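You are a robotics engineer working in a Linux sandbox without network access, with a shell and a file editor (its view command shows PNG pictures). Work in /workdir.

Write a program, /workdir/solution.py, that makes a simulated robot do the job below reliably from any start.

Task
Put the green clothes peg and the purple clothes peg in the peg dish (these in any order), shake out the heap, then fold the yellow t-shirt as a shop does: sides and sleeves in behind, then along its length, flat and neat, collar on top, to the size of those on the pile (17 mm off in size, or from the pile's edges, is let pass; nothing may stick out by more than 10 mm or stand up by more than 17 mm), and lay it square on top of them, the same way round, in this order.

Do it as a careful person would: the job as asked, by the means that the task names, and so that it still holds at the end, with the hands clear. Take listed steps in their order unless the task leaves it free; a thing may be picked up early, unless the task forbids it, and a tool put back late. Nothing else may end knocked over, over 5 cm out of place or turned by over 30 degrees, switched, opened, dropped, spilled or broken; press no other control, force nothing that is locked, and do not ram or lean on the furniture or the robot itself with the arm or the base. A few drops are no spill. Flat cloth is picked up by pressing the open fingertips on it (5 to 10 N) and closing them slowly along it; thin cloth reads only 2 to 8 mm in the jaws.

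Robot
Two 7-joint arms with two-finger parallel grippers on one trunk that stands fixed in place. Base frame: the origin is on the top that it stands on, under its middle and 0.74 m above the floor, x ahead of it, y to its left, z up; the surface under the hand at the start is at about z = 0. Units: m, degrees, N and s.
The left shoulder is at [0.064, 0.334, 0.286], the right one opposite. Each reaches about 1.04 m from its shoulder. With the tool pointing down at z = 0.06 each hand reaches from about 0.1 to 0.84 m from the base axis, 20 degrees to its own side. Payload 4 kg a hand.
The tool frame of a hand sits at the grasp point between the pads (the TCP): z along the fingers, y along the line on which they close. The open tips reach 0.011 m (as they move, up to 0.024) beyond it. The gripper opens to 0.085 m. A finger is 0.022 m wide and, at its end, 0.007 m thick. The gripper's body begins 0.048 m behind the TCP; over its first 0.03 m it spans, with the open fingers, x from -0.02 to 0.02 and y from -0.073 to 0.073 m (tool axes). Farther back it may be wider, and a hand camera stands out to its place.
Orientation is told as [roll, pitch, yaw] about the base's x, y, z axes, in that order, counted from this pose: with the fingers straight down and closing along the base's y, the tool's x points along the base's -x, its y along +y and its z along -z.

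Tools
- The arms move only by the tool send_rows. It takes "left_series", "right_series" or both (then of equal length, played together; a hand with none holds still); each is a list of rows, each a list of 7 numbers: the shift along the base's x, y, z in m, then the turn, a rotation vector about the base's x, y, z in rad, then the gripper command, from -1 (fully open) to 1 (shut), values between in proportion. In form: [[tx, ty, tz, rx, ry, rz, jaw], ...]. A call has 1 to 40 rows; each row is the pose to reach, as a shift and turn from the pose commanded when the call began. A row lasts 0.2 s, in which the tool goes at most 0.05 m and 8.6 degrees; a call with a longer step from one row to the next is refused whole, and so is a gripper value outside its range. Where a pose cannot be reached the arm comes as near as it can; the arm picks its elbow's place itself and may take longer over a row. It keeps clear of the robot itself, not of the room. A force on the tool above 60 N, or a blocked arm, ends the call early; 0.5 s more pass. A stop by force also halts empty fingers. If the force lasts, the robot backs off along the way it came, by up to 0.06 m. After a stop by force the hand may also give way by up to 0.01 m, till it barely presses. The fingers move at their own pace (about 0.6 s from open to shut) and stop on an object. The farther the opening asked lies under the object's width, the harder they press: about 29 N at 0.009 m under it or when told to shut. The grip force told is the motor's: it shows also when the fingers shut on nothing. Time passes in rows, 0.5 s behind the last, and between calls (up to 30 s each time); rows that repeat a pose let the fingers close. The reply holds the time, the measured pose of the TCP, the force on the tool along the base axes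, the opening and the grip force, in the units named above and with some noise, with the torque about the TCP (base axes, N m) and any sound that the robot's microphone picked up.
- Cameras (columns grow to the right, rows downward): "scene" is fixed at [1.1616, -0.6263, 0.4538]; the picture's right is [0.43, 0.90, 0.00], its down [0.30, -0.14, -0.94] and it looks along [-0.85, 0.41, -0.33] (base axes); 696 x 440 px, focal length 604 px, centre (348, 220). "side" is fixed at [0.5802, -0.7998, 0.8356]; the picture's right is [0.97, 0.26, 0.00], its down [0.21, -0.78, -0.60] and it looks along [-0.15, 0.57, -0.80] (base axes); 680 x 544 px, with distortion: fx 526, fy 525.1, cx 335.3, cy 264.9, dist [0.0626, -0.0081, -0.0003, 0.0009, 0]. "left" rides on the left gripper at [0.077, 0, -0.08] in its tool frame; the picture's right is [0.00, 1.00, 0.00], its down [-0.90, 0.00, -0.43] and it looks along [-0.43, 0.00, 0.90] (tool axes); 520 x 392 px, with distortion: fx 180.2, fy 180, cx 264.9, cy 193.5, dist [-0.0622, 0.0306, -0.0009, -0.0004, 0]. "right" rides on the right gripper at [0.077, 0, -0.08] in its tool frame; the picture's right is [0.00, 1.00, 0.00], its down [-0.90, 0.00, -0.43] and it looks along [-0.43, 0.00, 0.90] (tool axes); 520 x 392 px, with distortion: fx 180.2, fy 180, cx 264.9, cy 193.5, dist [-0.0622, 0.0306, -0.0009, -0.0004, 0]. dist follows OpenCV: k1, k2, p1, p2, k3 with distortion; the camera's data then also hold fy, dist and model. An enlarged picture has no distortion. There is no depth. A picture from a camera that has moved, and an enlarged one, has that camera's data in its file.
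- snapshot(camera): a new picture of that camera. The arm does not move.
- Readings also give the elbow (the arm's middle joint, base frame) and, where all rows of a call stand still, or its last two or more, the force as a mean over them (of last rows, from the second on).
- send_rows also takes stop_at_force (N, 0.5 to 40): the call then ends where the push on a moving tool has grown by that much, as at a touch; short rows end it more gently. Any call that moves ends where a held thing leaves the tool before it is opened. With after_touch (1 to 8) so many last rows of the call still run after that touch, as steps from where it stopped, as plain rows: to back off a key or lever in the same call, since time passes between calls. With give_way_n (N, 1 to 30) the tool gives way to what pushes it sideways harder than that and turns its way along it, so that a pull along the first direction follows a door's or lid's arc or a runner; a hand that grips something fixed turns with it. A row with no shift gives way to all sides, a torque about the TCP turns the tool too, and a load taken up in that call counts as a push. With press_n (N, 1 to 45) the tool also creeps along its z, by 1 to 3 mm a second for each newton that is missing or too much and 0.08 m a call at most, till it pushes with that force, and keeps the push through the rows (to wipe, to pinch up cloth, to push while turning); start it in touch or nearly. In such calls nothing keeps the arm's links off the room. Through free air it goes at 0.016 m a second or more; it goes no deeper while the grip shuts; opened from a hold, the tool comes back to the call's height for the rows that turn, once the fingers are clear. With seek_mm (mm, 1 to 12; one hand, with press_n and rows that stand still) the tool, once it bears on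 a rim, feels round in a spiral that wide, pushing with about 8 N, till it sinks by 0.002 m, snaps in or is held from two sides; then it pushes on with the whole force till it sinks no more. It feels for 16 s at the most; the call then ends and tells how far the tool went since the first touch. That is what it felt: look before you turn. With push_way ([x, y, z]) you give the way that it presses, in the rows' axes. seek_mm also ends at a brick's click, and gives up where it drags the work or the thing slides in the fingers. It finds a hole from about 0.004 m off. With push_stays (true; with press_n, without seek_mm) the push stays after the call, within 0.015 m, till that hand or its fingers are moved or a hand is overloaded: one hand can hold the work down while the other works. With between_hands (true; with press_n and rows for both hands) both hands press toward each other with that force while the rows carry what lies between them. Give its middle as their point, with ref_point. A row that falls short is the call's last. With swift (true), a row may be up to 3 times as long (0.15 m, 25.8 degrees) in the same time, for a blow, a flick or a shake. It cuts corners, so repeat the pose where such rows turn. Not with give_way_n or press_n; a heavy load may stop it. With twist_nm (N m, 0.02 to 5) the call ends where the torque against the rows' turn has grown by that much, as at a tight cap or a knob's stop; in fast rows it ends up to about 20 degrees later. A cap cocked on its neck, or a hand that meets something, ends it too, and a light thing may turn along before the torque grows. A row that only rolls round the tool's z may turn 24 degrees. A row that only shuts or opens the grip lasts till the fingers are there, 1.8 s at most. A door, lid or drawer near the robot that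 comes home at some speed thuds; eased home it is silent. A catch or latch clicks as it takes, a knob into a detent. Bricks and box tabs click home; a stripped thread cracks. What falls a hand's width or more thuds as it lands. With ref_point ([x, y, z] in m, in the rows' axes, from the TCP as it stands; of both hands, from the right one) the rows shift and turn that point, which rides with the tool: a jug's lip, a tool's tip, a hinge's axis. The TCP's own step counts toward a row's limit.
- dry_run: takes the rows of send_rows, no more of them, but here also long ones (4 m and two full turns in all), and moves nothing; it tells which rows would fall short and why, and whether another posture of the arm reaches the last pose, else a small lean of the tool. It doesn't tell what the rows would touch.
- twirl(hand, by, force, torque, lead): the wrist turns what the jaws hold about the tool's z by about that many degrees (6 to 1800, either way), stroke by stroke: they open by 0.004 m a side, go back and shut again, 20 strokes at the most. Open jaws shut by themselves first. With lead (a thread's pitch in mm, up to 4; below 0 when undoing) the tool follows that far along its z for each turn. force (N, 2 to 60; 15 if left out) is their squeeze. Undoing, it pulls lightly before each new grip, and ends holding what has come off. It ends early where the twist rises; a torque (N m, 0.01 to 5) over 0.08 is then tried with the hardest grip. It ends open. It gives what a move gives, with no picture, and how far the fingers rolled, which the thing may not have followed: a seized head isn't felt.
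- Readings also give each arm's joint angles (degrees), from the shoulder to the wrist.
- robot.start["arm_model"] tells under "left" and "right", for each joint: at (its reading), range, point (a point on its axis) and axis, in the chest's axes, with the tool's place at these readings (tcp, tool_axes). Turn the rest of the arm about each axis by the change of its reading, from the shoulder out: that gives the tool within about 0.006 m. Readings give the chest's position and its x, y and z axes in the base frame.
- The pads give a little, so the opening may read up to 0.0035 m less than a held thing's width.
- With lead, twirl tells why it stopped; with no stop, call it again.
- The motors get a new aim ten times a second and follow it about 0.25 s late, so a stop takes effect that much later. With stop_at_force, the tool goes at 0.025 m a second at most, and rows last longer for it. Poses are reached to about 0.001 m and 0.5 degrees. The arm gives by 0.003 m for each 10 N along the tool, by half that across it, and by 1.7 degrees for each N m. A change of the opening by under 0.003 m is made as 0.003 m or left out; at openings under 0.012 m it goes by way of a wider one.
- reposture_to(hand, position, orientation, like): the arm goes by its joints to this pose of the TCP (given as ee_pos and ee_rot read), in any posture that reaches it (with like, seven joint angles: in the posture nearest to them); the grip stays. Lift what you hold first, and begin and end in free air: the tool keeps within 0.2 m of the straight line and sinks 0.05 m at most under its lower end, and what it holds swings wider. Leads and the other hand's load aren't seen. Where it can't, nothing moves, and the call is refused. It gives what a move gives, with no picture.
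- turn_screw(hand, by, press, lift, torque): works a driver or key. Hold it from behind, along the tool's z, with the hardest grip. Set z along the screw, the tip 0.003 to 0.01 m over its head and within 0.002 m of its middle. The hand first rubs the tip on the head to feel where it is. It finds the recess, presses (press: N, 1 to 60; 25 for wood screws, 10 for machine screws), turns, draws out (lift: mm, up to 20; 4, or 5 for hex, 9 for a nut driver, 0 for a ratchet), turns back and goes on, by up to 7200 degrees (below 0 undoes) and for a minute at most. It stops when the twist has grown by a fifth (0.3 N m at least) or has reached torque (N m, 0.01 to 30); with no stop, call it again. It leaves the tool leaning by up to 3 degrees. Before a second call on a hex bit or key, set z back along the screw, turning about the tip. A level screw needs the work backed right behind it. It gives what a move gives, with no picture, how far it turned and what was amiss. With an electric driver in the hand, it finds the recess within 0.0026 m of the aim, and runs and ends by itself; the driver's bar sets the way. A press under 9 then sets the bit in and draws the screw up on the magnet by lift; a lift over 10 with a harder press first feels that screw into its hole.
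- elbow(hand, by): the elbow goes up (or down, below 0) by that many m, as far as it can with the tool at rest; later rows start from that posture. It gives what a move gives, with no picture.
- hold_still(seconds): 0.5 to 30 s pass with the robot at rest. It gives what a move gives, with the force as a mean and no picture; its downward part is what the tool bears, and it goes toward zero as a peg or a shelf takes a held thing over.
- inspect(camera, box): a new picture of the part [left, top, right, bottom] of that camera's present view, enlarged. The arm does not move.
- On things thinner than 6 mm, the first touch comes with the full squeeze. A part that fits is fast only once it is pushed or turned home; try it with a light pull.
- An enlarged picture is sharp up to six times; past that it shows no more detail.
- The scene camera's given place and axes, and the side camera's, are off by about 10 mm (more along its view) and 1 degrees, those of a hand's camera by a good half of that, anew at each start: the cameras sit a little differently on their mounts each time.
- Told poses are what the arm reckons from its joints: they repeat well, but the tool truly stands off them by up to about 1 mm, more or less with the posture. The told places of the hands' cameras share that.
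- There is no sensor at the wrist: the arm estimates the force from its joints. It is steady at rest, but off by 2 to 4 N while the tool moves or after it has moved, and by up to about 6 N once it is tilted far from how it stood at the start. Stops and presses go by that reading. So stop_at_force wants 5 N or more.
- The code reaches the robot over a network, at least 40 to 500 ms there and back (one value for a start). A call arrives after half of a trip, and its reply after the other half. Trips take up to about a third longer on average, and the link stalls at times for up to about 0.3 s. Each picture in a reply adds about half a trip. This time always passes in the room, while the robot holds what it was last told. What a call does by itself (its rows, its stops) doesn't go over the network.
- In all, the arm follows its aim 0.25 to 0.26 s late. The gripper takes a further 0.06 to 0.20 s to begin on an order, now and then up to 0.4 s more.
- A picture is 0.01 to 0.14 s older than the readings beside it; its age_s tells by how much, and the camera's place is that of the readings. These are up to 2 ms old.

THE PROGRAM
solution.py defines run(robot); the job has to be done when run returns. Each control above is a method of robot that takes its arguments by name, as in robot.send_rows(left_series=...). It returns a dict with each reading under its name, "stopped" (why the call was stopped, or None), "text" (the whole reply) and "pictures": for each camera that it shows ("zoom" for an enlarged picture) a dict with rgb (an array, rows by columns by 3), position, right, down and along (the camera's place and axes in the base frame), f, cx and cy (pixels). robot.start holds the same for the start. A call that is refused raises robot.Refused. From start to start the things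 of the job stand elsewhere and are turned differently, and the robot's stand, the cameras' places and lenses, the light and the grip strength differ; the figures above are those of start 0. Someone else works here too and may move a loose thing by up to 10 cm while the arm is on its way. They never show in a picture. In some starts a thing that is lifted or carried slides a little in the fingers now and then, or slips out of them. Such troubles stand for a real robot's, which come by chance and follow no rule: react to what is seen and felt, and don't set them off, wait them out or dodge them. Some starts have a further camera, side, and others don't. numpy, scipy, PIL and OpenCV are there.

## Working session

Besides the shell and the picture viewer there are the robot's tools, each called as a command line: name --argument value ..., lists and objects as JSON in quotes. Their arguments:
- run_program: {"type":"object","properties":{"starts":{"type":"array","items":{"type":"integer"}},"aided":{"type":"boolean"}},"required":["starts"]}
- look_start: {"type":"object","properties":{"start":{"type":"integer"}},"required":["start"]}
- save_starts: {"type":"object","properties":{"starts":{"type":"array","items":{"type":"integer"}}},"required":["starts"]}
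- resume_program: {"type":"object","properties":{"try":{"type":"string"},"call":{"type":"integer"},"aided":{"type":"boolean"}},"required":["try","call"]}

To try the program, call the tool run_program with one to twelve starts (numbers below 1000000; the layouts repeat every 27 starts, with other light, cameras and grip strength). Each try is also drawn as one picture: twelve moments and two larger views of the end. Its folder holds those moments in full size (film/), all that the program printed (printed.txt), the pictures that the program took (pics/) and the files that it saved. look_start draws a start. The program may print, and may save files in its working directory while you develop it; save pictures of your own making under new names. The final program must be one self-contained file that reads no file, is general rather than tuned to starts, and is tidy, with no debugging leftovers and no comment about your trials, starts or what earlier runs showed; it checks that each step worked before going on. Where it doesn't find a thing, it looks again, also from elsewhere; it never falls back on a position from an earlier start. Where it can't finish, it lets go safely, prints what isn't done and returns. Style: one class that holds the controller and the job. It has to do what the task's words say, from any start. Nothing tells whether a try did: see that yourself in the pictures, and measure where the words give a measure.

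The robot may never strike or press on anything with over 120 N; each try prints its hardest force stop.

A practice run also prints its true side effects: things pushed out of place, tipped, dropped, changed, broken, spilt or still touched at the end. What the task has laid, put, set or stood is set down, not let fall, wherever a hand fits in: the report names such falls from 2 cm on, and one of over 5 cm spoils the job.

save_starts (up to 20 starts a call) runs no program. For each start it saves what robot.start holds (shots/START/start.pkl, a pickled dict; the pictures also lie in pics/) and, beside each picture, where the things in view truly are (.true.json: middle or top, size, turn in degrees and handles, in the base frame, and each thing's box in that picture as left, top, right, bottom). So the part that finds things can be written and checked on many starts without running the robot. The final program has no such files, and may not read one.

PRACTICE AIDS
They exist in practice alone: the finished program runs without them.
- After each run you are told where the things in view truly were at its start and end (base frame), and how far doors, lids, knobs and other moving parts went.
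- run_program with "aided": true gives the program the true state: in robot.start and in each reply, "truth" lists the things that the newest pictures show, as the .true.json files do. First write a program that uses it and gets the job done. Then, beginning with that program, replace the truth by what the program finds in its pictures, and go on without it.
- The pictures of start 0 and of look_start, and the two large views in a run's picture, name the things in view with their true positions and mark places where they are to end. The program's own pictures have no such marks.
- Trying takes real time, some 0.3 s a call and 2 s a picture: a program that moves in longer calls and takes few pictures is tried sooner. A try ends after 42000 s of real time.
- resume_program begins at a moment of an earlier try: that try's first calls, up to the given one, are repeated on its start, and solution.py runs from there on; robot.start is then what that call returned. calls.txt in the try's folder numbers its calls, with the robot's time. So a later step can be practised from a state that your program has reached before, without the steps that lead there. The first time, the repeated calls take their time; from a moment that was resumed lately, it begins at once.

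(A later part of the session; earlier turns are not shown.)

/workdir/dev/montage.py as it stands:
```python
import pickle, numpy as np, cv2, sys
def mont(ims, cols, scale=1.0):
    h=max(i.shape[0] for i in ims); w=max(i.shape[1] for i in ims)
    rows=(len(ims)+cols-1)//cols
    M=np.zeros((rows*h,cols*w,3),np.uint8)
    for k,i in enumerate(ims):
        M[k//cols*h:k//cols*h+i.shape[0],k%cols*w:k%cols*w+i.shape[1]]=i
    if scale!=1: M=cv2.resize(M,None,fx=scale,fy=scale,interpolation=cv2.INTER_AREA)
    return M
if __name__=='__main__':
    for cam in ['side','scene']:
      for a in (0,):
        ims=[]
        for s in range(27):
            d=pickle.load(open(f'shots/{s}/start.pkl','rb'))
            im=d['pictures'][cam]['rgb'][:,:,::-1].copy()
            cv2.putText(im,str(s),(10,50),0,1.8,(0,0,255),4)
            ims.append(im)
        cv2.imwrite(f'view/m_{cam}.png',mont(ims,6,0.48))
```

```bash
cd /workdir && cat src/f_cloth.py src/y_dev.py src/z_run.py
```

```text
    # ------------------------------------------------------------ cloth in the hands

    def top_at(self, point):
        return PILE_TOP if box_distance(self.pile, PILE, point[:2]) < 0.015 else self.floor_at(point)

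    def holds_cloth(self, hands):
        return all(self.reading[hand + '_finger_gap'] > 0.0009 for hand in hands)

    def edge_below(self, hand, grip, z):
        """Where along its y axis a grip's line leaves the cloth, as the hand above it sees it; None if not near."""
        cells = raster(grip, 0.09, 0.001)
        x, y = inner(grip, cells[largest(opened(tinted(self.view(self.picture(hand), cells, z)[0], 'yellow'), 2))]).T
        y = y[np.abs(x) < 0.004]
        return y.min() if len(y) > 50 else None

    def pinch(self, path, grips, inset=INSET):
        """Takes the cloth at the start of a path: the outer finger gathers its edge against the inner one."""
        own = {hand: min(grips, key=lambda grip: np.linalg.norm(grip[:2] - p[:2])) for hand, p in path[0].items()}
        gap = inset + 0.01
        start = ease({hand: changed(p, xy=outer(own[hand], (0, -gap / 3)), lean=(0, 0)) for hand, p in path[0].items()}, True)[1]

        def jaws(opening, up):
            return {hand: changed(p, xy=outer(own[hand], (0, -opening / 2 - 0.001)), gap=opening,
                                  z=self.top_at(p) + up + np.abs(tool_axes(p)[2, :2]) @ [0.011, opening / 2 + 0.004])
                    for hand, p in start.items()}

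        if not self.approach([jaws(gap, 0)] + path[1:], 0.08, gap):
            return False
        for hand, grip in own.items():
            edge = self.edge_below(hand, grip, self.top_at(grip) + 0.004)
            self.say('edge', hand, edge, -inset)  # DEV
            if edge is None or abs(edge + inset) > 0.025:
                return False
        if self.move([jaws(gap, 0.025)]) and self.move([jaws(gap, 0.0015)] * 2, 0.012):
            self.move([jaws(gap * part, 0.0015) for part in (0.7, 0.4, 0.15, 0, 0)])
            if self.holds_cloth(own):
                return True
        self.move([jaws(gap, 0.006)] * 2 + [jaws(gap, 0.06)], 0.03)
        return False

    def release(self, hands, way, wipe=0.025, gap=0.024):
        """Opens the fingers, strokes the edge that they held flat along the heading `way`, and rises."""
        path = [self.shifted(hands, gap=gap)]
        for reach, up in (gap / 2, 0), (wipe, 0), (0.005, 0.02), (0, 0.06):
            path.append(ease({hand: changed(p, (*toward(way) * reach, up)) for hand, p in path[-1].items()})[1])
        for poses in path:
            for p in poses.values():
                p[2] += abs(tool_axes(p)[2, 1]) * gap / 2
        self.move(path[1:2] + path[1:], 0.024, persist=1)

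    def press(self, frames, floor=0.0):
        """Presses the cloth down at one or two frames with the shut fingertips."""
        cost, path = share([[pose(frame, floor + 0.004, frame[2])] for frame in frames])
        if cost > 1 and len(frames) > 1:
            for frame in frames:
                self.press([frame], floor)
        elif cost <= 1 and self.approach(path, 0.06, 0):
            self.move([self.shifted(path[0], z=floor + 0.03), path[0], path[0], self.shifted(path[0])], 0.016)

    # ------------------------------------------------------------ spreading the shirt

    def shirt_in(self, picture, z):
        """The shirt's outline, its hem if that shows, and whether its print shows. None unless it is all in view."""
        cells = raster(self.places['yellow'], 0.42, 0.001)
        colour, seen = self.view(picture, cells, z)
        yellow = largest(closed(opened(tinted(colour, 'yellow') & self.on_counter(cells, -0.1), 3), 4))
        if yellow.sum() < 8000:
            return None
        printed = opened((tinted(colour, 'green') | tinted(colour, 'blue') | tinted(colour, 'red')) & self.on_counter(cells)
                         & (box_distance(self.board, BOARD, cells) > 0.03), 2)
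        mask = ndimage.binary_fill_holes(largest(closed(yellow | printed, 4)))
        self.places['yellow'] = np.array(cv2.minEnclosingCircle(np.float32(cells[mask]))[0])
        if (ndimage.binary_dilation(mask, iterations=3) & ~seen).any():
            return None
        outline = outline_of(mask, cells)
        self.dev_view(colour, cells, outline)  # DEV
        return outline, find_hem(outline, colour, cells), (printed & mask).sum() > 100

    def see_shirt(self, half, z=0.005):
        return self.find('yellow', half, z, lambda picture: self.shirt_in(picture, z))

    def room_for(self, shape, drop, grips):
        """For each heading a cost and the frame in which a shape, and grips on it, have most room on the counter."""
        def hard(points):
            return np.min([box_distance(self.board, BOARD, points), *(np.linalg.norm(points - foot, axis=-1) - 0.05 for foot in FEET)], 0)

        def ledge(points):
            return -box_distance(self.counter, self.counter_size, points)

        middle = np.array([0, shape[:, 1].mean()])
        body = np.vstack([along(shape, 0.03), along(shape * [0.45, 1], 0.06)])
        swept = np.vstack([body, [(x, drop + 0.05) for x in (-0.15, 0, 0.15)]])
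        centres = raster((0.4, 0), 0.45, 0.01).reshape(-1, 2)
        centres = centres[(hard(centres) > 0.12) & (ledge(centres) > 0.1) & (centres[:, 0] > 0.12)]
        for angle in range(-180, 180, 15):
            on = [centres[:, None] + outer(np.array([0, 0, angle]), points - middle) for points in (swept, body, grips)]
            margin = np.min([hard(on[0]).min(1), ledge(on[1]).min(1) + 0.04, ledge(on[2]).min(1)], 0)
            cramped = np.maximum(0.27 - np.linalg.norm(on[2], axis=-1), 0).max(1)
            far = np.maximum(np.linalg.norm(on[0][:, -2], axis=-1) - 0.6, 0)
            k = (np.minimum(margin, 0.03) - 0.1 * (cramped + far) - 0.02 * np.linalg.norm(centres - [0.38, 0], axis=1)).argmax()
            yield 40 * max(0.025 - margin[k], 0), moved(np.array([*centres[k], angle]), *-middle)

    def plan_sites(self):
        """Notes where the shirt could lie to be folded, by how much room there is and how well the arms get at it."""
        self.sites = []
        for cost, site in sorted(self.room_for(SHIRT, LENGTH, mirrored([(0.165, 0), (0.22, 0.31), (0.07, LENGTH)])), key=lambda found: found[0]):
            outline = along(outer(site, SHIRT), 0.002)
            works = [side_tracks(site, side_grips(outline, site, side), side * PILE[0] / 2) for side in (-1, 1)]
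            works += [collar_tracks(site, collar_grips(outline, site, INSET), LENGTH / 2),
                      [track[5:] for track in lay_tracks(hem_grips(outline, along(outer(site, [(-HEM / 2, 0), (HEM / 2, 0)]), 0.002)),
                                                         moved(site, 0, INSET), HEM - 0.028, LENGTH - INSET, 0.47)]]
            limit = min([found[0] for found in self.sites] + [8]) + 2
            for tracks in works:
                if cost < limit:
                    cost += share([track[::2] for track in tracks], firm=() if tracks is works[-1] else (0,))[0]
            if cost < limit:
                cost += self.plan_drag(moved(site, 0, LENGTH / 2 - 0.035, 180), PILE[1], 0.035)[0]
                self.sites.append((cost + (abs(site[2]) > 90) * self.knob('away', 1.0), site))
        self.sites.sort(key=lambda found: found[0])
        self.say('sites', [(round(c, 2), s.round(3).tolist()) for c, s in self.sites])  # DEV

    def plan_lay(self, options, span, drop, height):
        """Cost, path, grips and site of the easiest of several lays, each given by a cost, grips and a site."""
        best = np.inf, None, None, None
        for cost, grips, site in sorted(options, key=lambda option: option[0]):
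            if cost < min(best[0], 12):
                more, path = share(lay_tracks(grips, site, span, drop, height))
                best = min(best, (cost + more, path, grips, site), key=lambda found: found[0])
        self.say('lay', best[0], best[2], best[3])  # DEV
        return best

    def draw_out(self, path, site, widest, shake):
        """Lifts the pinched shirt, pulls it taut between the hands, shakes it and draws it out on the counter."""
        lifted = self.move(path[1:4], 0.04, persist=1) and self.holds_cloth(HANDS)
        across = unit(path[3]['left'][:2] - path[3]['right'][:2])

        def apart(poses, span):
            middle = (poses['left'][:2] + poses['right'][:2]) / 2
            return ease({hand: changed(poses[hand], xy=middle + across * side * span / 2, lean=(0, 0))
                         for hand, side in zip(HANDS, (1, -1))})[1]

        if lifted:
            self.move([apart(path[3], widest)], 0.02, stop_at_force=5)
        span = np.linalg.norm(self.at['left'][:2] - self.at['right'][:2]) - 0.012
        self.say('span', span + 0.012)  # DEV
        top = apart(path[3], span)
        self.move([top])
        if lifted and shake:
            down = {hand: changed(p, (*-toward(site[2]) * 0.04, -0.07)) for hand, p in top.items()}
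            self.move([down, top] * 3 + [top] * 2, swift=True)
        self.dev_shot(top['left'][:3] / 2 + top['right'][:3] / 2 - [0, 0, 0.22], 0.65)  # DEV
        self.move([apart(poses, span) for poses in path[5:-1]], 0.035, persist=2)
        self.release(HANDS, site[2] + 180)

    def fetch(self, outline, goal):
        """Pulls the shirt with one hand a stretch toward a place where both hands reach it."""
        tip = outline[np.linalg.norm(outline - goal, axis=1).argmin()]
        grip = min(tip_grips(outline, 0), key=lambda grip: np.linalg.norm(grip[:2] - tip))
        way = unit(goal - grip[:2]) * np.clip(np.linalg.norm(goal - grip[:2]), 0.08, 0.2)
        cost, path = share([[pose(grip[:2] + way * k, z, grip[2]) for k, z in ((0, 0), (0.2, 0.03), (1, 0.03), (1, 0.005))]])
        self.say('fetch', cost, grip, way)  # DEV
        if cost < 3 and self.pinch(path, [grip], INSET + 0.004):
            self.move(path[1:], 0.03, persist=1)
            self.release(path[0], grip[2] + 180)
            self.places['yellow'] = self.places['yellow'] + way / 2

    def spread(self):
        """Shakes the shirt out and lays it flat, face down. Gives its outline and its frame."""
        half, tries = 0.2, 0
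        for attempt in range(9):
            outline, hem, face_up = self.see_shirt(half)
            shirt = fit_shirt(outline)
            edge = along(SHIRT, 0.01)
            off, body = np.abs(depth_in(outline, outer(shirt, edge))), np.abs(edge[:, 0]) < 0.165
            self.say('shirt', shirt, 'body', np.percentile(off[body], (50, 90, 100)), 'sleeves', off[~body & (edge[:, 0] < 0)].max(), off[~body & (edge[:, 0] > 0)].max(), 'hem', hem is not None, 'up', face_up, sorted(DEBUG)[:2]); DEBUG.clear()  # DEV
            self.dev_frame(shirt); self.keep()  # DEV
            if not face_up and np.percentile(off[body], 90) < 0.016 and off.max() < 0.05:
                return outline, shirt
            if np.percentile(off[body], 70) < 0.02:
                hem = stretch_between(outline, *outer(shirt, [(-HEM / 2, 0), (HEM / 2, 0)]))
            by_hem = hem is not None and len(hem) > 100
            if by_hem:
                grips = hem_grips(outline, hem)[::-1 if face_up else 1]
                cost, path, grips, site = self.plan_lay([(cost, grips, moved(site, 0, INSET)) for cost, site in self.sites],
                                                        HEM - 0.028, LENGTH - INSET, 0.47)
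            else:
                grips, goal = tip_grips(outline, tries // 2), self.sites[0][1]
                cost, path, grips, site = self.plan_lay(
                    [(cost + abs(wrap(site[2] - goal[2])) / 90 + 2 * swap, grips[::-1] if swap else grips, site) for swap in (0, 1)
                     for cost, site in self.room_for(DRAPED, 0.30, mirrored([(0.16, 0.31), (0.2, 0.0)]))], 0.42, 0.30, 0.42)
                tries += 1
            if path is None or ease({hand: changed(p, lean=(0, 0)) for hand, p in path[0].items()}, True)[0] > 1.2:
                self.fetch(outline, outer(self.sites[0][1], (0, LENGTH / 2)))
                half, tries = 0.3, 0
            elif self.pinch(path, grips, INSET + 0.004 * (not by_hem)):
                self.draw_out(path, site, HEM - 0.012 if by_hem else 0.48, not by_hem)
                half, self.places['yellow'] = 0.3, outer(site, (0, 0.19 if by_hem else 0.12))
        raise RuntimeError('the shirt does not lie flat')

    # ------------------------------------------------------------ folding it

    def fold(self, tracks, grips, inset=INSET):
        """Pinches the cloth, carries it along the tracks and lets it go. False if it could not be taken."""
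        cost, path = share(tracks)
        self.say('fold', cost, grips)  # DEV
        if cost > 4 or not self.pinch(path, grips, inset):
            return False
        self.move(path[1:3], 0.035, persist=1)  # DEV
        self.dev_shot([*self.places['yellow'], 0.05], 0.55)  # DEV
        self.move(path[3:], 0.035, persist=1)
        self.release(path[0], grips[0][2], self.knob('wipe', 0.02))
        return True

    def fold_side(self, outline, shirt, side, line):
        """Folds one side and its sleeve in. Gives the new outline and frame."""
        for _ in range(3):
            grips = side_grips(outline, shirt, side)
            done = self.fold(side_tracks(shirt, grips, line), grips, 0.022)
            if done and self.knob('press', 1):
                self.press([moved(shirt, line - side * 0.004, 0.385, 90)])
            outline = self.see_shirt(0.28)[0]
            edge = along(SHIRT, 0.01)
            shirt = fit_edges(outline, shirt, edge[(np.abs(edge[:, 0]) < 0.07) | ((side * edge[:, 0] < 0) & (np.abs(edge[:, 0]) < 0.165) & (side < 0))])
            x, y = inner(shirt, outline).T
            self.dev_frame(shirt); self.say('side', side, line, shirt, [np.round((x[np.abs(y - k) < 0.005].min(), x[np.abs(y - k) < 0.005].max()), 4).tolist() for k in (0.02, 0.1, 0.2, 0.28, 0.34, 0.38)]); self.keep()  # DEV
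            if done:
                return outline, shirt
        raise RuntimeError('a side of the shirt cannot be folded in')

    def fold_length(self, outline, strip):
        for _ in range(3):
            y = inner(strip, outline)[:, 1]
            inset = self.knob('collar', 0.038)
            grips = collar_grips(outline, strip, inset)
            done = self.fold(collar_tracks(strip, grips, (np.percentile(y, 5) + y.max() - 0.013) / 2), grips, inset)
            if done:
                self.places['yellow'] = outer(strip, (0, 0.11))
                return self.see_shirt(0.18, 0.015)[0]
            outline = self.see_shirt(0.28)[0]
        raise RuntimeError('the shirt cannot be folded along its length')

    def plan_drag(self, grip, length, inset):
        """Cost and path of the easiest way to pull the folded shirt onto the pile."""
        goal, best = moved(self.pile, 0, inset - length / 2), (np.inf, None)
        for run_in in 0.22, 0.26, 0.30, 0.36:
            track = drag_track(grip, goal, run_in)
            cost, path = share([track])
            stage = outer(goal, (0, run_in + 0.13))
            cost += (np.abs(np.diff(np.array(track)[:, 5])).sum() / 400 + max(0.28 - run_in, 0) * 5
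                     + 20 * max(box_distance(self.counter, self.counter_size, stage) + 0.11, 0))
            best = min(best, (cost, path), key=lambda found: found[0])
        return best

    def stack(self, outline, strip):
        inset = self.knob('drag', 0.035)
        for _ in range(3):
            self.find('blue', 0.24, PILE_TOP, self.measure_pile)
            packet, size = packet_of(outline, strip[2] + 180)
            grip = edge_grip(outline, outer(packet, (0, -size[1] / 2)), packet[2], inset)
            cost, path = self.plan_drag(grip, size[1], inset)
            self.say('packet', packet, size, cost); self.keep()  # DEV
            if self.pinch(path, [grip], inset):
                self.move(path[1:-3], 0.03, persist=1)
                self.dev_shot([*next(iter(path[-4].values()))[:2], 0.03], 0.5)  # DEV
                self.move(path[-3:-2], 0.03, persist=1)  # DEV
                self.dev_shot([*next(iter(path[-3].values()))[:2], 0.03], 0.5)  # DEV
                self.move(path[-2:], 0.03, persist=1)
                self.dev_shot([*self.pile[:2], 0.06], 0.4)  # DEV
                self.release(path[0], self.pile[2] + 180, 0.03, 0.03)
                self.places['yellow'] = self.pile[:2]
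                outline = self.see_shirt(0.18, PILE_TOP + 0.015)[0]
                packet, size = packet_of(outline, self.pile[2])
                self.say('placed', inner(self.pile, packet[:2]), wrap(packet[2] - self.pile[2]), size); self.keep()  # DEV
                for y in 0.085, -0.095:
                    self.press([moved(packet, x, y) for x in (-0.068, 0.068)], PILE_TOP + 0.004)
                self.press([moved(packet, 0, -0.09)], PILE_TOP + 0.004)
                outline = self.see_shirt(0.18, PILE_TOP + 0.015)[0]
                packet, size = packet_of(outline, self.pile[2])
                self.say('pressed', inner(self.pile, packet[:2]), wrap(packet[2] - self.pile[2]), size)  # DEV
                return
            outline = self.see_shirt(0.18, 0.015)[0]
        raise RuntimeError('the folded shirt cannot be taken up')

    def fold_shirt(self):
        self.plan_sites()
        outline, shirt = self.spread()
        line = self.knob('line', 0.088)
        outline, shirt = self.fold_side(outline, shirt, -1, -line)
        x, y = inner(shirt, outline).T
        first = np.median([x[np.abs(y - level) < 0.005].min() for level in np.arange(0.03, 0.38, 0.02)])
        outline, shirt = self.fold_side(outline, shirt, 1, line + np.clip(first + 0.092, -0.008, 0.008))
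        x, y = inner(shirt, outline).T
        strip = moved(shirt, np.mean(np.percentile(x[(y > 0.05) & (y < 0.38)], (15, 85))))
        self.stack(self.fold_length(outline, strip), strip)

    def dev_start(self):  # DEV
        import time, os  # DEV
        self.t0, self.log, self.clock = time.time(), open('log.txt', 'w'), time.time  # DEV
        np.set_printoptions(suppress=True, precision=4, linewidth=250, legacy='1.25')  # DEV
        try: self.number = int(os.getcwd().split('start')[-1])  # DEV
        except ValueError: self.number = 0  # DEV
        self.variant = self.number // 27 % 6  # DEV
        self.has_side = 'side' in self.robot.start['pictures']  # DEV
        self.cams = {k: {a: b for a, b in v.items() if a != 'rgb'} for k, v in self.robot.start['pictures'].items() if k in ('side', 'scene')}  # DEV
    def knob(self, name, default):  # DEV
        return KNOBS[name][self.variant] if name in KNOBS else default  # DEV
    def say(self, *words):  # DEV
        print(f"[{self.clock() - self.t0:.0f}s t={self.reading['time']}]", *words, file=self.log, flush=True)  # DEV
    def say_move(self, hands, short, n):  # DEV
        r = self.reading; import inspect  # DEV
        self.say('  ', inspect.stack()[2].function, n, *[f"{h[0]} {np.round(self.at[h], 3).tolist()} F{r[h + '_wrist_force']} g{r[h + '_finger_gap']}" for h in hands], *([ 'SHORT', (r['stopped'] or '')[:160], [r[h + '_ee_pos'] for h in hands], [l[:250] for l in r['text'].split('\n') if 'reach' in l or 'angles' in l]] if short else []))  # DEV
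    def keep(self):  # DEV
        import pickle  # DEV
        pickle.dump({k: v for k, v in vars(self).items() if k not in ('robot', 'reading', 'log', 'clock', 't0', 'drawn')}, open(f"state_{self.reading['time']:.0f}.pkl", 'wb'))  # DEV
    def dev_shot(self, point, size, names=('side', 'scene')):  # DEV
        for name, c in self.cams.items():  # DEV
            if name not in names: continue  # DEV
            ray = (np.array(point) - c['position']) @ np.array([c['right'], c['down'], c['along']]).T  # DEV
            u, v, h = c['cx'] + c['f'] * ray[0] / ray[2], c['cy'] + c['f'] * ray[1] / ray[2], c['f'] * size / 2 / ray[2]  # DEV
            box = np.clip([u - h, v - 0.8 * h, u + h, v + 0.8 * h], 0, [2 * c['cx'] - 25, 2 * c['cy'] - 25] * 2)  # DEV
            try: r = self.robot.inspect(camera=name, box=[int(k) for k in box])  # DEV
            except self.robot.Refused as e: self.say('no shot', e); continue  # DEV
            cv2.imwrite(f"v_{self.reading['time']:06.1f}_{name}.jpg", r['pictures']['zoom']['rgb'][..., ::-1])  # DEV
            truth = [t for t in r.get('truth') or [] if 'yellow' in str(t.get('name'))]  # DEV
            if truth and name == 'scene': self.say('TRUTH', {k: v for k, v in truth[0].items() if k not in ('name', 'box', 'boxes')})  # DEV
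    def dev_view(self, colour, cells, outline):  # DEV
        self.drawn = np.ascontiguousarray(np.uint8(np.clip(colour * 110, 0, 255))[..., ::-1]), cells[0, 0], f"v_{self.reading['time']:06.1f}_a.jpg"; self.outline = outline  # DEV
        cv2.polylines(self.drawn[0], [np.int32((outline - cells[0, 0]) * 1000)], True, (0, 0, 255), 1); cv2.imwrite(self.drawn[2], self.drawn[0][::-1])  # DEV
        self.dev_shot([*self.places['yellow'], 0.03], 0.1 + np.ptp(outline, axis=0).max())  # DEV
    def dev_frame(self, frame):  # DEV
        cv2.polylines(self.drawn[0], [np.int32((outer(frame, SHIRT) - self.drawn[1]) * 1000)], True, (255, 255, 0), 1); cv2.imwrite(self.drawn[2], self.drawn[0][::-1])  # DEV

    # ------------------------------------------------------------ the job

    def run(self):
        try:
            self.home()
            self.survey()
            self.find('blue', 0.24, PILE_TOP, self.measure_pile)
            self.keep()  # DEV
            try: self.tidy_pegs()  # DEV
            except RuntimeError as e: print('PEGS', e)  # DEV
            self.keep()  # DEV
            self.fold_shirt()
            self.go(REST)
        except RuntimeError as trouble:
            print('Not done:', trouble)
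        print(f'took {self.clock() - self.t0:.0f} s', '.' * 1300)  # DEV


KNOBS = dict(away=[1, 1, 1, -0.5, -0.5, 1], wipe=[0.02, 0.0, 0.02, 0.02, 0.0, 0.035], press=[1, 1, 0, 1, 0, 1], collar=[0.038, 0.024, 0.038, 0.024, 0.038, 0.03])  # DEV


def run(robot):
    ShirtFolder(robot).run()
```

```bash
cd /workdir && cat src/c_vision.py; ls runs; ls runs/012*; cat dev/lg; cat dev/rev.py
```

```text
# ---------------------------------------------------------------- pictures


def camera_of(picture, fix):
    """Place and axes of a camera, put right by a shift and a turn in its own axes."""
    axes = np.array([picture['right'], picture['down'], picture['along']], float)
    return picture['position'] + fix[:3] @ axes, Rotation.from_rotvec(fix[3:]).as_matrix() @ axes


def raster(centre, half, cell):
    """The base's x and y at each cell of a square map."""
    steps = np.arange(-half, half, cell)
    return np.stack(np.meshgrid(centre[0] + steps, centre[1] + steps), -1)


def top_view(picture, fix, cells, z):
    """What a picture shows at the cells of a map at height z, and where it shows anything."""
    place, axes = camera_of(picture, fix)
    rays = (np.dstack([cells, np.full(cells.shape[:2], z)]) - place) @ axes.T
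    x, y = (rays[..., k] / np.maximum(rays[..., 2], 1e-3) for k in (0, 1))
    fingers = (y > 0.11 + 0.8 * picture['gap']) & (np.abs(x) < 0.28 + 7 * picture['gap'])
    seen = (np.abs(x) < 1.5) & (y > -1.2) & (y < 0.33) & ~fingers
    x, y = x * seen, y * seen
    if picture.get('dist') is not None:
        k1, k2, p1, p2, k3 = picture['dist']
        r = x * x + y * y
        x, y = x * k + 2 * p1 * x * y + p2 * (r + 2 * x * x), y * k + p1 * (r + 2 * y * y) + 2 * p2 * x * y
    u, v = picture['cx'] - 0.5 + picture['f'] * x, picture['cy'] - 0.5 + picture.get('fy', picture['f']) * y
    rows, columns = picture['rgb'].shape[:2]
    seen &= (u > 1) & (v > 1) & (u < columns - 2) & (v < rows - 2)
    colour = cv2.remap(np.float32(picture['rgb']), np.float32(u), np.float32(v), cv2.INTER_LINEAR)
    return colour * seen[..., None], seen


def blur(image, sigma):
    return cv2.GaussianBlur(np.float32(image), (0, 0), sigma)


def disc(radius):
    return cv2.getStructuringElement(cv2.MORPH_ELLIPSE, (2 * radius + 1,) * 2)


def opened(mask, radius):
    return cv2.morphologyEx(np.uint8(mask), cv2.MORPH_OPEN, disc(radius)) > 0


def closed(mask, radius):
    return cv2.morphologyEx(np.uint8(mask), cv2.MORPH_CLOSE, disc(radius)) > 0


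def largest(mask):
    labels, count = ndimage.label(mask)
    return labels == 1 + np.bincount(labels.ravel())[1:].argmax() if count else mask


def grain(colour, seen):
    """The fine texture of a top view, of equal contrast everywhere."""
    grey = np.log(colour.mean(2) + 8)
    fine = blur(grey, 0.8) - blur(grey, 3)
    return np.float32(fine / np.sqrt(blur(fine ** 2, 8) + 1e-4) * (cv2.erode(np.uint8(seen), disc(5)) > 0))


def grain_matches(a, b, half=12, reach=14):
    """Cells (column, row) of two grain maps that show the same spot."""
    found, edge = [], half + reach
    for row, column in itertools.product(range(edge, len(a) - edge, 2 * half), repeat=2):
        patch = a[row - half:row + half, column - half:column + half]
        if not patch.all() or not b[row, column]:
            continue
        score = cv2.matchTemplate(b[row - edge:row + edge, column - edge:column + edge], patch, cv2.TM_CCORR_NORMED)
        j, i = np.unravel_index(score.argmax(), score.shape)
        if score[j, i] > 0.55 and min(i, j) > 0 and max(i, j) < 2 * reach and np.sort(score, None)[-25] < 0.5 * score[j, i]:
            peak = [(v[0] - v[2]) / (2 * (v[0] - 2 * v[1] + v[2])) for v in (score[j, i - 1:i + 2], score[j - 1:j + 2, i])]
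            found.append([column, row, column + i - reach + peak[0], row + j - reach + peak[1]])
    return np.reshape(found, (-1, 2, 2))


def calibrate(shots, cell=0.002):
    """The fixes of the hands' cameras under which all their pictures of the counter agree."""
    cells, fixes = raster((0.35, 0), 0.6, cell), np.zeros((2, 6))
    for _ in range(2):
        grains = [grain(*top_view(picture, fixes[HANDS.index(hand)], cells, 0)) for hand, picture in shots]
        sights = []
        for pair in itertools.combinations(range(len(shots)), 2):
            spots = cells[0, 0] + (grain_matches(grains[pair[0]], grains[pair[1]]) - 0.5) * cell
            for side, (hand, picture) in enumerate(shots[k] for k in pair):
                place, axes = camera_of(picture, fixes[HANDS.index(hand)])
                sights.append((HANDS.index(hand), picture, (np.c_[spots[:, side], np.zeros(len(spots))] - place) @ axes.T))

        def misfit(values):
            hits = []
            for k, picture, rays in sights:
                place, axes = camera_of(picture, values.reshape(2, 6)[k])
                rays = rays @ axes
                hits.append(place[:2] - rays[:, :2] * place[2] / rays[:, 2:])
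            return np.r_[(np.vstack(hits[::2]) - np.vstack(hits[1::2])).ravel(), values * 0.05]

        fit = least_squares(misfit, fixes.ravel(), loss='cauchy', f_scale=0.001)
        fixes = fit.x.reshape(2, 6)
    errors = np.abs(fit.fun[:-12])
    return dict(zip(HANDS, fixes)), int((errors < 0.002).sum() // 2), np.median(errors) if len(errors) else 1.0


def find_counter(views, cells):
    """Frame and size of the rectangle in which the top views agree, and the cells where it is bare."""
    grains = [grain(colour, seen) for colour, seen in views]
    agree = np.max([blur(a * b, 6) for a, b in itertools.combinations(grains, 2)], 0)
    bare = largest(opened(agree > 0.45, 10))
    frame, size = tight_box(cells[bare])
    return frame, size - 0.02, bare


def tinted(colour, name):
    """Where a top view, balanced so that the counter is grey, has this colour."""
    r, g, b = np.moveaxis(blur(colour, 0.7) + 0.02, 2, 0)
    yellow = (b < 0.55 * g) & (g > 0.66 * r) & (g < 1.12 * r) & (g > 0.3)
    return {'yellow': yellow,
            'blue': (r < 0.62 * b) & (g > 1.25 * r) & (b > 1.1 * g) & (b > 0.2),
            'green': (r < 0.7 * g) & (b < 0.8 * g) & (g > 0.25),
            'purple': (g < 0.68 * b) & (r > 1.2 * g) & (r < 0.95 * b) & (b > 0.25),
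            'red': (g < 0.5 * r) & (b < 0.55 * r) & (r > 0.3),
            'brown': (b < 0.66 * r) & (g < 0.88 * r) & (b < g) & ~yellow}[name]


def straighten(frame, points, band):
    """Frame and size of a four-sided patch: its y axis midway between the long sides, its origin in the middle."""
    for _ in range(3):
        x, y = inner(frame, points).T
        levels = np.linspace(*(y.min() + np.ptp(y) * np.array(band)), 12)
        sides = np.array([np.percentile(x[np.abs(y - level) < 0.005], (0.5, 99.5)) for level in levels])
        slope, middle = np.polyfit(levels, sides.mean(1), 1)
        frame = moved(frame, middle, (y.min() + y.max()) / 2, -np.degrees(np.arctan(slope)))
    return frame, np.array([np.median(np.diff(sides)), np.ptp(y)])


def find_pile(points):
    """Frame (y toward the collar, whose tips stand out from that end) and size of the pile's top."""
    frame, size = straighten(tight_box(points)[0], points, (0.15, 0.8))
    y = inner(frame, points)[:, 1]
    if (y > size[1] / 2 - 0.012).sum() > (y < 0.012 - size[1] / 2).sum():
        frame = moved(frame, turn=180)
    frame = straighten(frame, points, (0.12, 0.82))[0]
    return frame, np.ptp(inner(frame, points), axis=0)


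def find_dish(colour, seen, cells, guess=None):
    """Frame of the rim that is whiter than its surroundings, and how clearly: about a quarter for each side."""
    white = blur(np.log(colour.min(2) + 0.05), 0.7)
    weight = np.float32(seen & ~ndimage.binary_dilation(tinted(colour, 'green') | tinted(colour, 'purple'), iterations=2))
    spread = np.linspace(-0.36, 0.36, 24)[:, None]
    sides = [(normal * DISH / 2 + spread * normal[::-1] * DISH, normal) for normal in np.array([[1, 0], [-1, 0], [0, 1], [0, -1]])]
    bands = np.array([[edge + normal * out for out in (-0.002, 0.003, -0.01)] for edge, normal in sides])

    def clearness(frames):
        axes = np.stack([toward(frames[:, 2] - 90).T, toward(frames[:, 2]).T], 1)
        spots = np.float32((frames[:, None, :2] + bands.reshape(-1, 2) @ axes - cells[0, 0]) * 1000)
        value, known = (cv2.remap(image, spots, None, cv2.INTER_LINEAR).reshape(-1, *bands.shape[:3]) for image in (white, weight))
        known = known[:, :, 0] * known[:, :, 1]
        outside, inside = (((value[:, :, 0] - value[:, :, k]) * known).sum(-1) / (known.sum(-1) + 1) for k in (1, 2))
        rough = (np.abs(np.diff(value[:, :, 0])) * known[..., 1:] * known[..., :-1]).mean(-1)
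        return (np.minimum(outside - rough, 0.2) * 5 + 0.03 * outside + 0.2 * np.minimum(inside, 0.1)).mean(1)

    if guess is None:
        even = cv2.erode(np.where(weight > 0, white, 9).astype('f4'), disc(12)) > np.percentile(white[seen], 90) - 0.9
        places = np.vstack([cells[0, 0], cells[::3, ::3][(even & seen)[::3, ::3]]])
        tries = np.vstack([np.c_[places, np.full(len(places), angle)] for angle in range(0, 180, 5)])
        scores = np.concatenate([clearness(part) for part in np.array_split(tries, len(tries) // 5000 + 1)])
        guess = tries[np.argsort(-scores)[:20], None]
    tries = guess + np.array([*itertools.product(*[np.arange(-3, 4) / 1000] * 2, range(-3, 4))])
    scores = clearness(tries.reshape(-1, 3))
    return tries.reshape(-1, 3)[scores.argmax()], scores.max()


def find_peg(colour, cells, name, allowed):
    """Frame (y along it) and points of the peg of this colour, or None."""
    labels, count = ndimage.label(closed(opened(tinted(colour, name) & allowed, 1), 3))
    for label in 1 + np.argsort(-np.bincount(labels.ravel())[1:]):
        points = cells[labels == label]
        frame, size = tight_box(points)
        if 0.05 < size[1] < 0.095 and 0.007 < size[0] < 0.035:
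            frame[2] = heading(np.linalg.eigh(np.cov(points.T))[1][:, 1])
            return moved(frame, np.mean(np.percentile(inner(frame, points)[:, 0], (5, 95)))), points
    return None

003_start1
004_start0
004_start13
004_start19
004_start2
004_start20
004_start21
004_start24
004_start26
004_start4
004_start5
004_start7
004_start8
005_start10
005_start118
005_start145
005_start37
005_start64
005_start91
006_start10
006_start118
006_start145
006_start37
006_start64
006_start91
007_start10
008_start37
009_start91
010_start91
011_start0
011_start20
011_start4
011_start7
012_start113
012_start16
012_start160
012_start49
012_start65
012_start94
runs/012_start113:
calls.txt
film
film.png
log.txt
pics
printed.txt
solution.py
state_159.pkl
state_196.pkl
state_257.pkl
state_294.pkl
state_321.pkl
state_345.pkl
state_384.pkl
state_420.pkl
state_67.pkl
v_0195.6_a.jpg
v_0195.6_scene.jpg
v_0195.6_side.jpg
v_0242.3_scene.jpg
v_0242.3_side.jpg
v_0256.6_a.jpg
v_0256.6_scene.jpg
v_0256.6_side.jpg
v_0278.9_scene.jpg
v_0278.9_side.jpg
v_0294.4_a.jpg
v_0294.4_scene.jpg
v_0294.4_side.jpg
v_0312.2_scene.jpg
v_0312.2_side.jpg
v_0320.9_a.jpg
v_0320.9_scene.jpg
v_0320.9_side.jpg
v_0336.3_scene.jpg
v_0336.3_side.jpg
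v_0344.8_a.jpg
v_0344.8_scene.jpg
v_0344.8_side.jpg
v_0362.7_scene.jpg
v_0362.7_side.jpg
v_0378.6_a.jpg
v_0378.6_scene.jpg
v_0378.6_side.jpg
v_0404.1_scene.jpg
v_0404.1_side.jpg
v_0410.1_scene.jpg
v_0410.1_side.jpg
v_0413.2_scene.jpg
v_0413.2_side.jpg
v_0420.3_a.jpg
v_0420.3_scene.jpg
v_0420.3_side.jpg
v_0465.9_a.jpg
v_0465.9_scene.jpg
v_0465.9_side.jpg

runs/012_start16:
calls.txt
film
film.png
log.txt
pics
printed.txt
solution.py
state_113.pkl
state_148.pkl
state_167.pkl
state_185.pkl
state_227.pkl
state_265.pkl
state_304.pkl
state_346.pkl
state_382.pkl
state_418.pkl
state_445.pkl
state_471.pkl
state_58.pkl
v_0147.7_a.jpg
v_0147.7_scene.jpg
v_0147.7_side.jpg
v_0166.8_a.jpg
v_0166.8_scene.jpg
v_0166.8_side.jpg
v_0185.2_a.jpg
v_0185.2_scene.jpg
v_0185.2_side.jpg
v_0214.2_scene.jpg
v_0214.2_side.jpg
v_0226.7_a.jpg
v_0226.7_scene.jpg
v_0226.7_side.jpg
v_0250.9_scene.jpg
v_0250.9_side.jpg
v_0265.0_a.jpg
v_0265.0_scene.jpg
v_0265.0_side.jpg
v_0289.1_scene.jpg
v_0289.1_side.jpg
v_0303.9_a.jpg
v_0303.9_scene.jpg
v_0303.9_side.jpg
v_0333.9_scene.jpg
v_0333.9_side.jpg
v_0345.6_a.jpg
v_0345.6_scene.jpg
v_0345.6_side.jpg
v_0368.9_scene.jpg
v_0368.9_side.jpg
v_0381.6_a.jpg
v_0381.6_scene.jpg
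v_0381.6_side.jpg
v_0404.8_scene.jpg
v_0404.8_side.jpg
v_0418.4_a.jpg
v_0418.4_scene.jpg
v_0418.4_side.jpg
v_0430.5_scene.jpg
v_0430.5_side.jpg
v_0445.0_a.jpg
v_0445.0_scene.jpg
v_0445.0_side.jpg
v_0457.3_scene.jpg
v_0457.3_side.jpg
v_0470.7_a.jpg
v_0470.7_scene.jpg
v_0470.7_side.jpg
v_0495.7_a.jpg
v_0495.7_scene.jpg
v_0495.7_side.jpg
v_0521.0_a.jpg
v_0521.0_scene.jpg
v_0521.0_side.jpg
v_0546.0_a.jpg
v_0546.0_scene.jpg
v_0546.0_side.jpg

runs/012_start160:
calls.txt
film
film.png
log.txt
pics
printed.txt
solution.py
state_134.pkl
state_161.pkl
state_209.pkl
state_247.pkl
state_299.pkl
state_329.pkl
state_364.pkl
state_400.pkl
state_68.pkl
v_0161.3_a.jpg
v_0161.3_scene.jpg
v_0161.3_side.jpg
v_0196.0_scene.jpg
v_0196.0_side.jpg
v_0208.7_a.jpg
v_0208.7_scene.jpg
v_0208.7_side.jpg
v_0229.3_scene.jpg
v_0229.3_side.jpg
v_0247.0_a.jpg
v_0247.0_scene.jpg
v_0247.0_side.jpg
v_0263.8_scene.jpg
v_0263.8_side.jpg
v_0299.2_a.jpg
v_0299.2_scene.jpg
v_0299.2_side.jpg
v_0314.2_scene.jpg
v_0314.2_side.jpg
v_0328.7_a.jpg
v_0328.7_scene.jpg
v_0328.7_side.jpg
v_0349.1_scene.jpg
v_0349.1_side.jpg
v_0358.6_a.jpg
v_0358.6_scene.jpg
v_0358.6_side.jpg
v_0384.5_scene.jpg
v_0384.5_side.jpg
v_0386.8_scene.jpg
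v_0386.8_side.jpg
v_0390.1_scene.jpg
v_0390.1_side.jpg
v_0400.4_a.jpg
v_0400.4_scene.jpg
v_0400.4_side.jpg
v_0440.0_a.jpg
v_0440.0_scene.jpg
v_0440.0_side.jpg

runs/012_start49:
calls.txt
film
film.png
log.txt
pics
printed.txt
solution.py
state_118.pkl
state_151.pkl
state_189.pkl
state_224.pkl
state_245.pkl
state_277.pkl
state_331.pkl
state_370.pkl
state_415.pkl
state_453.pkl
state_60.pkl
v_0150.7_a.jpg
v_0150.7_scene.jpg
v_0150.7_side.jpg
v_0176.1_scene.jpg
v_0176.1_side.jpg
v_0188.9_a.jpg
v_0188.9_scene.jpg
v_0188.9_side.jpg
v_0212.7_scene.jpg
v_0212.7_side.jpg
v_0223.5_a.jpg
v_0223.5_scene.jpg
v_0223.5_side.jpg
v_0245.2_a.jpg
v_0245.2_scene.jpg
v_0245.2_side.jpg
v_0268.8_scene.jpg
v_0268.8_side.jpg
v_0276.7_a.jpg
v_0276.7_scene.jpg
v_0276.7_side.jpg
v_0316.9_scene.jpg
v_0316.9_side.jpg
v_0330.9_a.jpg
v_0330.9_scene.jpg
v_0330.9_side.jpg
v_0355.3_scene.jpg
v_0355.3_side.jpg
v_0370.1_a.jpg
v_0370.1_scene.jpg
v_0370.1_side.jpg
v_0400.7_scene.jpg
v_0400.7_side.jpg
v_0415.4_a.jpg
v_0415.4_scene.jpg
v_0415.4_side.jpg
v_0440.2_scene.jpg
v_0440.2_side.jpg
v_0452.9_a.jpg
v_0452.9_scene.jpg
v_0452.9_side.jpg
v_0478.3_scene.jpg
v_0478.3_side.jpg

runs/012_start65:
calls.txt
film
film.png
log.txt
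pics
printed.txt
solution.py
state_129.pkl
state_157.pkl
state_175.pkl
state_226.pkl
state_267.pkl
state_292.pkl
state_316.pkl
state_367.pkl
state_403.pkl
state_65.pkl
v_0157.4_a.jpg
v_0157.4_scene.jpg
v_0157.4_side.jpg
v_0174.9_a.jpg
v_0174.9_scene.jpg
v_0174.9_side.jpg
v_0203.5_scene.jpg
v_0203.5_side.jpg
v_0225.8_a.jpg
v_0225.8_scene.jpg
v_0225.8_side.jpg
v_0248.6_scene.jpg
v_0248.6_side.jpg
v_0267.3_a.jpg
v_0267.3_scene.jpg
v_0267.3_side.jpg
v_0283.1_scene.jpg
v_0283.1_side.jpg
v_0291.5_a.jpg
v_0291.5_scene.jpg
v_0291.5_side.jpg
v_0306.9_scene.jpg
v_0306.9_side.jpg
v_0316.2_a.jpg
v_0316.2_scene.jpg
v_0316.2_side.jpg
v_0336.4_a.jpg
v_0336.4_scene.jpg
v_0336.4_side.jpg
v_0351.8_scene.jpg
v_0351.8_side.jpg
v_0361.6_a.jpg
v_0361.6_scene.jpg
v_0361.6_side.jpg
v_0387.0_scene.jpg
v_0387.0_side.jpg
v_0389.1_scene.jpg
v_0389.1_side.jpg
v_0392.1_scene.jpg
v_0392.1_side.jpg
v_0402.8_a.jpg
v_0402.8_scene.jpg
v_0402.8_side.jpg
v_0431.7_a.jpg
v_0431.7_scene.jpg
v_0431.7_side.jpg

runs/012_start94:
calls.txt
film
film.png
log.txt
pics
printed.txt
solution.py
state_118.pkl
state_151.pkl
state_192.pkl
state_232.pkl
state_279.pkl
state_313.pkl
state_346.pkl
state_375.pkl
state_62.pkl
v_0150.9_a.jpg
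v_0150.9_scene.jpg
v_0150.9_side.jpg
v_0179.0_scene.jpg
v_0179.0_side.jpg
v_0192.3_a.jpg
v_0192.3_scene.jpg
v_0192.3_side.jpg
v_0217.1_scene.jpg
v_0217.1_side.jpg
v_0232.5_a.jpg
v_0232.5_scene.jpg
v_0232.5_side.jpg
v_0264.5_scene.jpg
v_0264.5_side.jpg
v_0278.7_a.jpg
v_0278.7_scene.jpg
v_0278.7_side.jpg
v_0300.1_scene.jpg
v_0300.1_side.jpg
v_0313.4_a.jpg
v_0313.4_scene.jpg
v_0313.4_side.jpg
v_0332.5_scene.jpg
v_0332.5_side.jpg
v_0346.1_a.jpg
v_0346.1_scene.jpg
v_0346.1_side.jpg
v_0361.9_scene.jpg
v_0361.9_side.jpg
v_0374.6_a.jpg
v_0374.6_scene.jpg
v_0374.6_side.jpg
v_0396.9_a.jpg
v_0396.9_scene.jpg
v_0396.9_side.jpg
v_0419.4_a.jpg
v_0419.4_scene.jpg
v_0419.4_side.jpg
v_0442.1_a.jpg
v_0442.1_scene.jpg
v_0442.1_side.jpg
#!/bin/bash
for r in "$@"; do echo "== $r"; grep -E -v '^\[[0-9]*s t=[0-9.]*\]    ' /workdir/runs/$r/log.txt | grep -E -v 'TRUTH|sites|calibr|survey|counter|\] (dish|pegs|put|pile)' | sed 's/array//g; s/  */ /g' | cut -c1-${W:-210}; grep SHORT /workdir/runs/$r/log.txt | sed 's/  */ /g' | cut -c1-420; done
"""rev.py run [kinds] [from] [to]: montage of the dev pictures of a try"""
import sys,glob,cv2,numpy as np
sys.path.insert(0,'/workdir/dev')
from montage import mont
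def cell(f,w=400,h=330):
    im=cv2.imread(f)
    if f.endswith('_a.jpg'):
        b,g,r=np.moveaxis(np.int32(im),2,0); red=cv2.erode(np.uint8((b<.55*g)&(g>.66*r)&(g>50)),np.ones((9,9)))>0; y,x=np.nonzero(red)
        if len(x): cx,cy=(x.min()+x.max())//2,(y.min()+y.max())//2; r=max(np.ptp(x),np.ptp(y))//2+40; im=cv2.getRectSubPix(im,(int(2*r*w/h),int(2*r)),(float(cx),float(cy)))
    k=min(w/im.shape[1],h/im.shape[0]); im=cv2.resize(im,None,fx=k,fy=k,interpolation=cv2.INTER_AREA); out=np.zeros((h,w,3),'u1'); out[:im.shape[0],:im.shape[1]]=im[:h,:w]
    cv2.putText(out,f.split('/')[-2].split('start')[1]+' '+f.split('/')[-1][2:-4],(3,14),0,.5,(255,255,255),1); return out
def files(run,kinds='a,side,scene',t0=0,t1=9999):
    return [f for f in sorted(glob.glob(f'/workdir/runs/{run}/v_*.jpg')) if f[:-4].split('_')[-1] in kinds.split(',') and float(t0)<=float(f.split('/')[-1].split('_')[1])<=float(t1)]
def out(fs,cols=4,w=400,h=330): cv2.imwrite('/workdir/view/cat.png',mont([cell(f,w,h) for f in fs],cols,1))
if __name__=='__main__':
    fs=[f for r in sys.argv[1].split(',') for f in files(r,*sys.argv[2:])]; print(len(fs)); out(fs,5 if len(fs)>16 else 4,*((360,300) if len(fs)>16 else (400,330)))
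```

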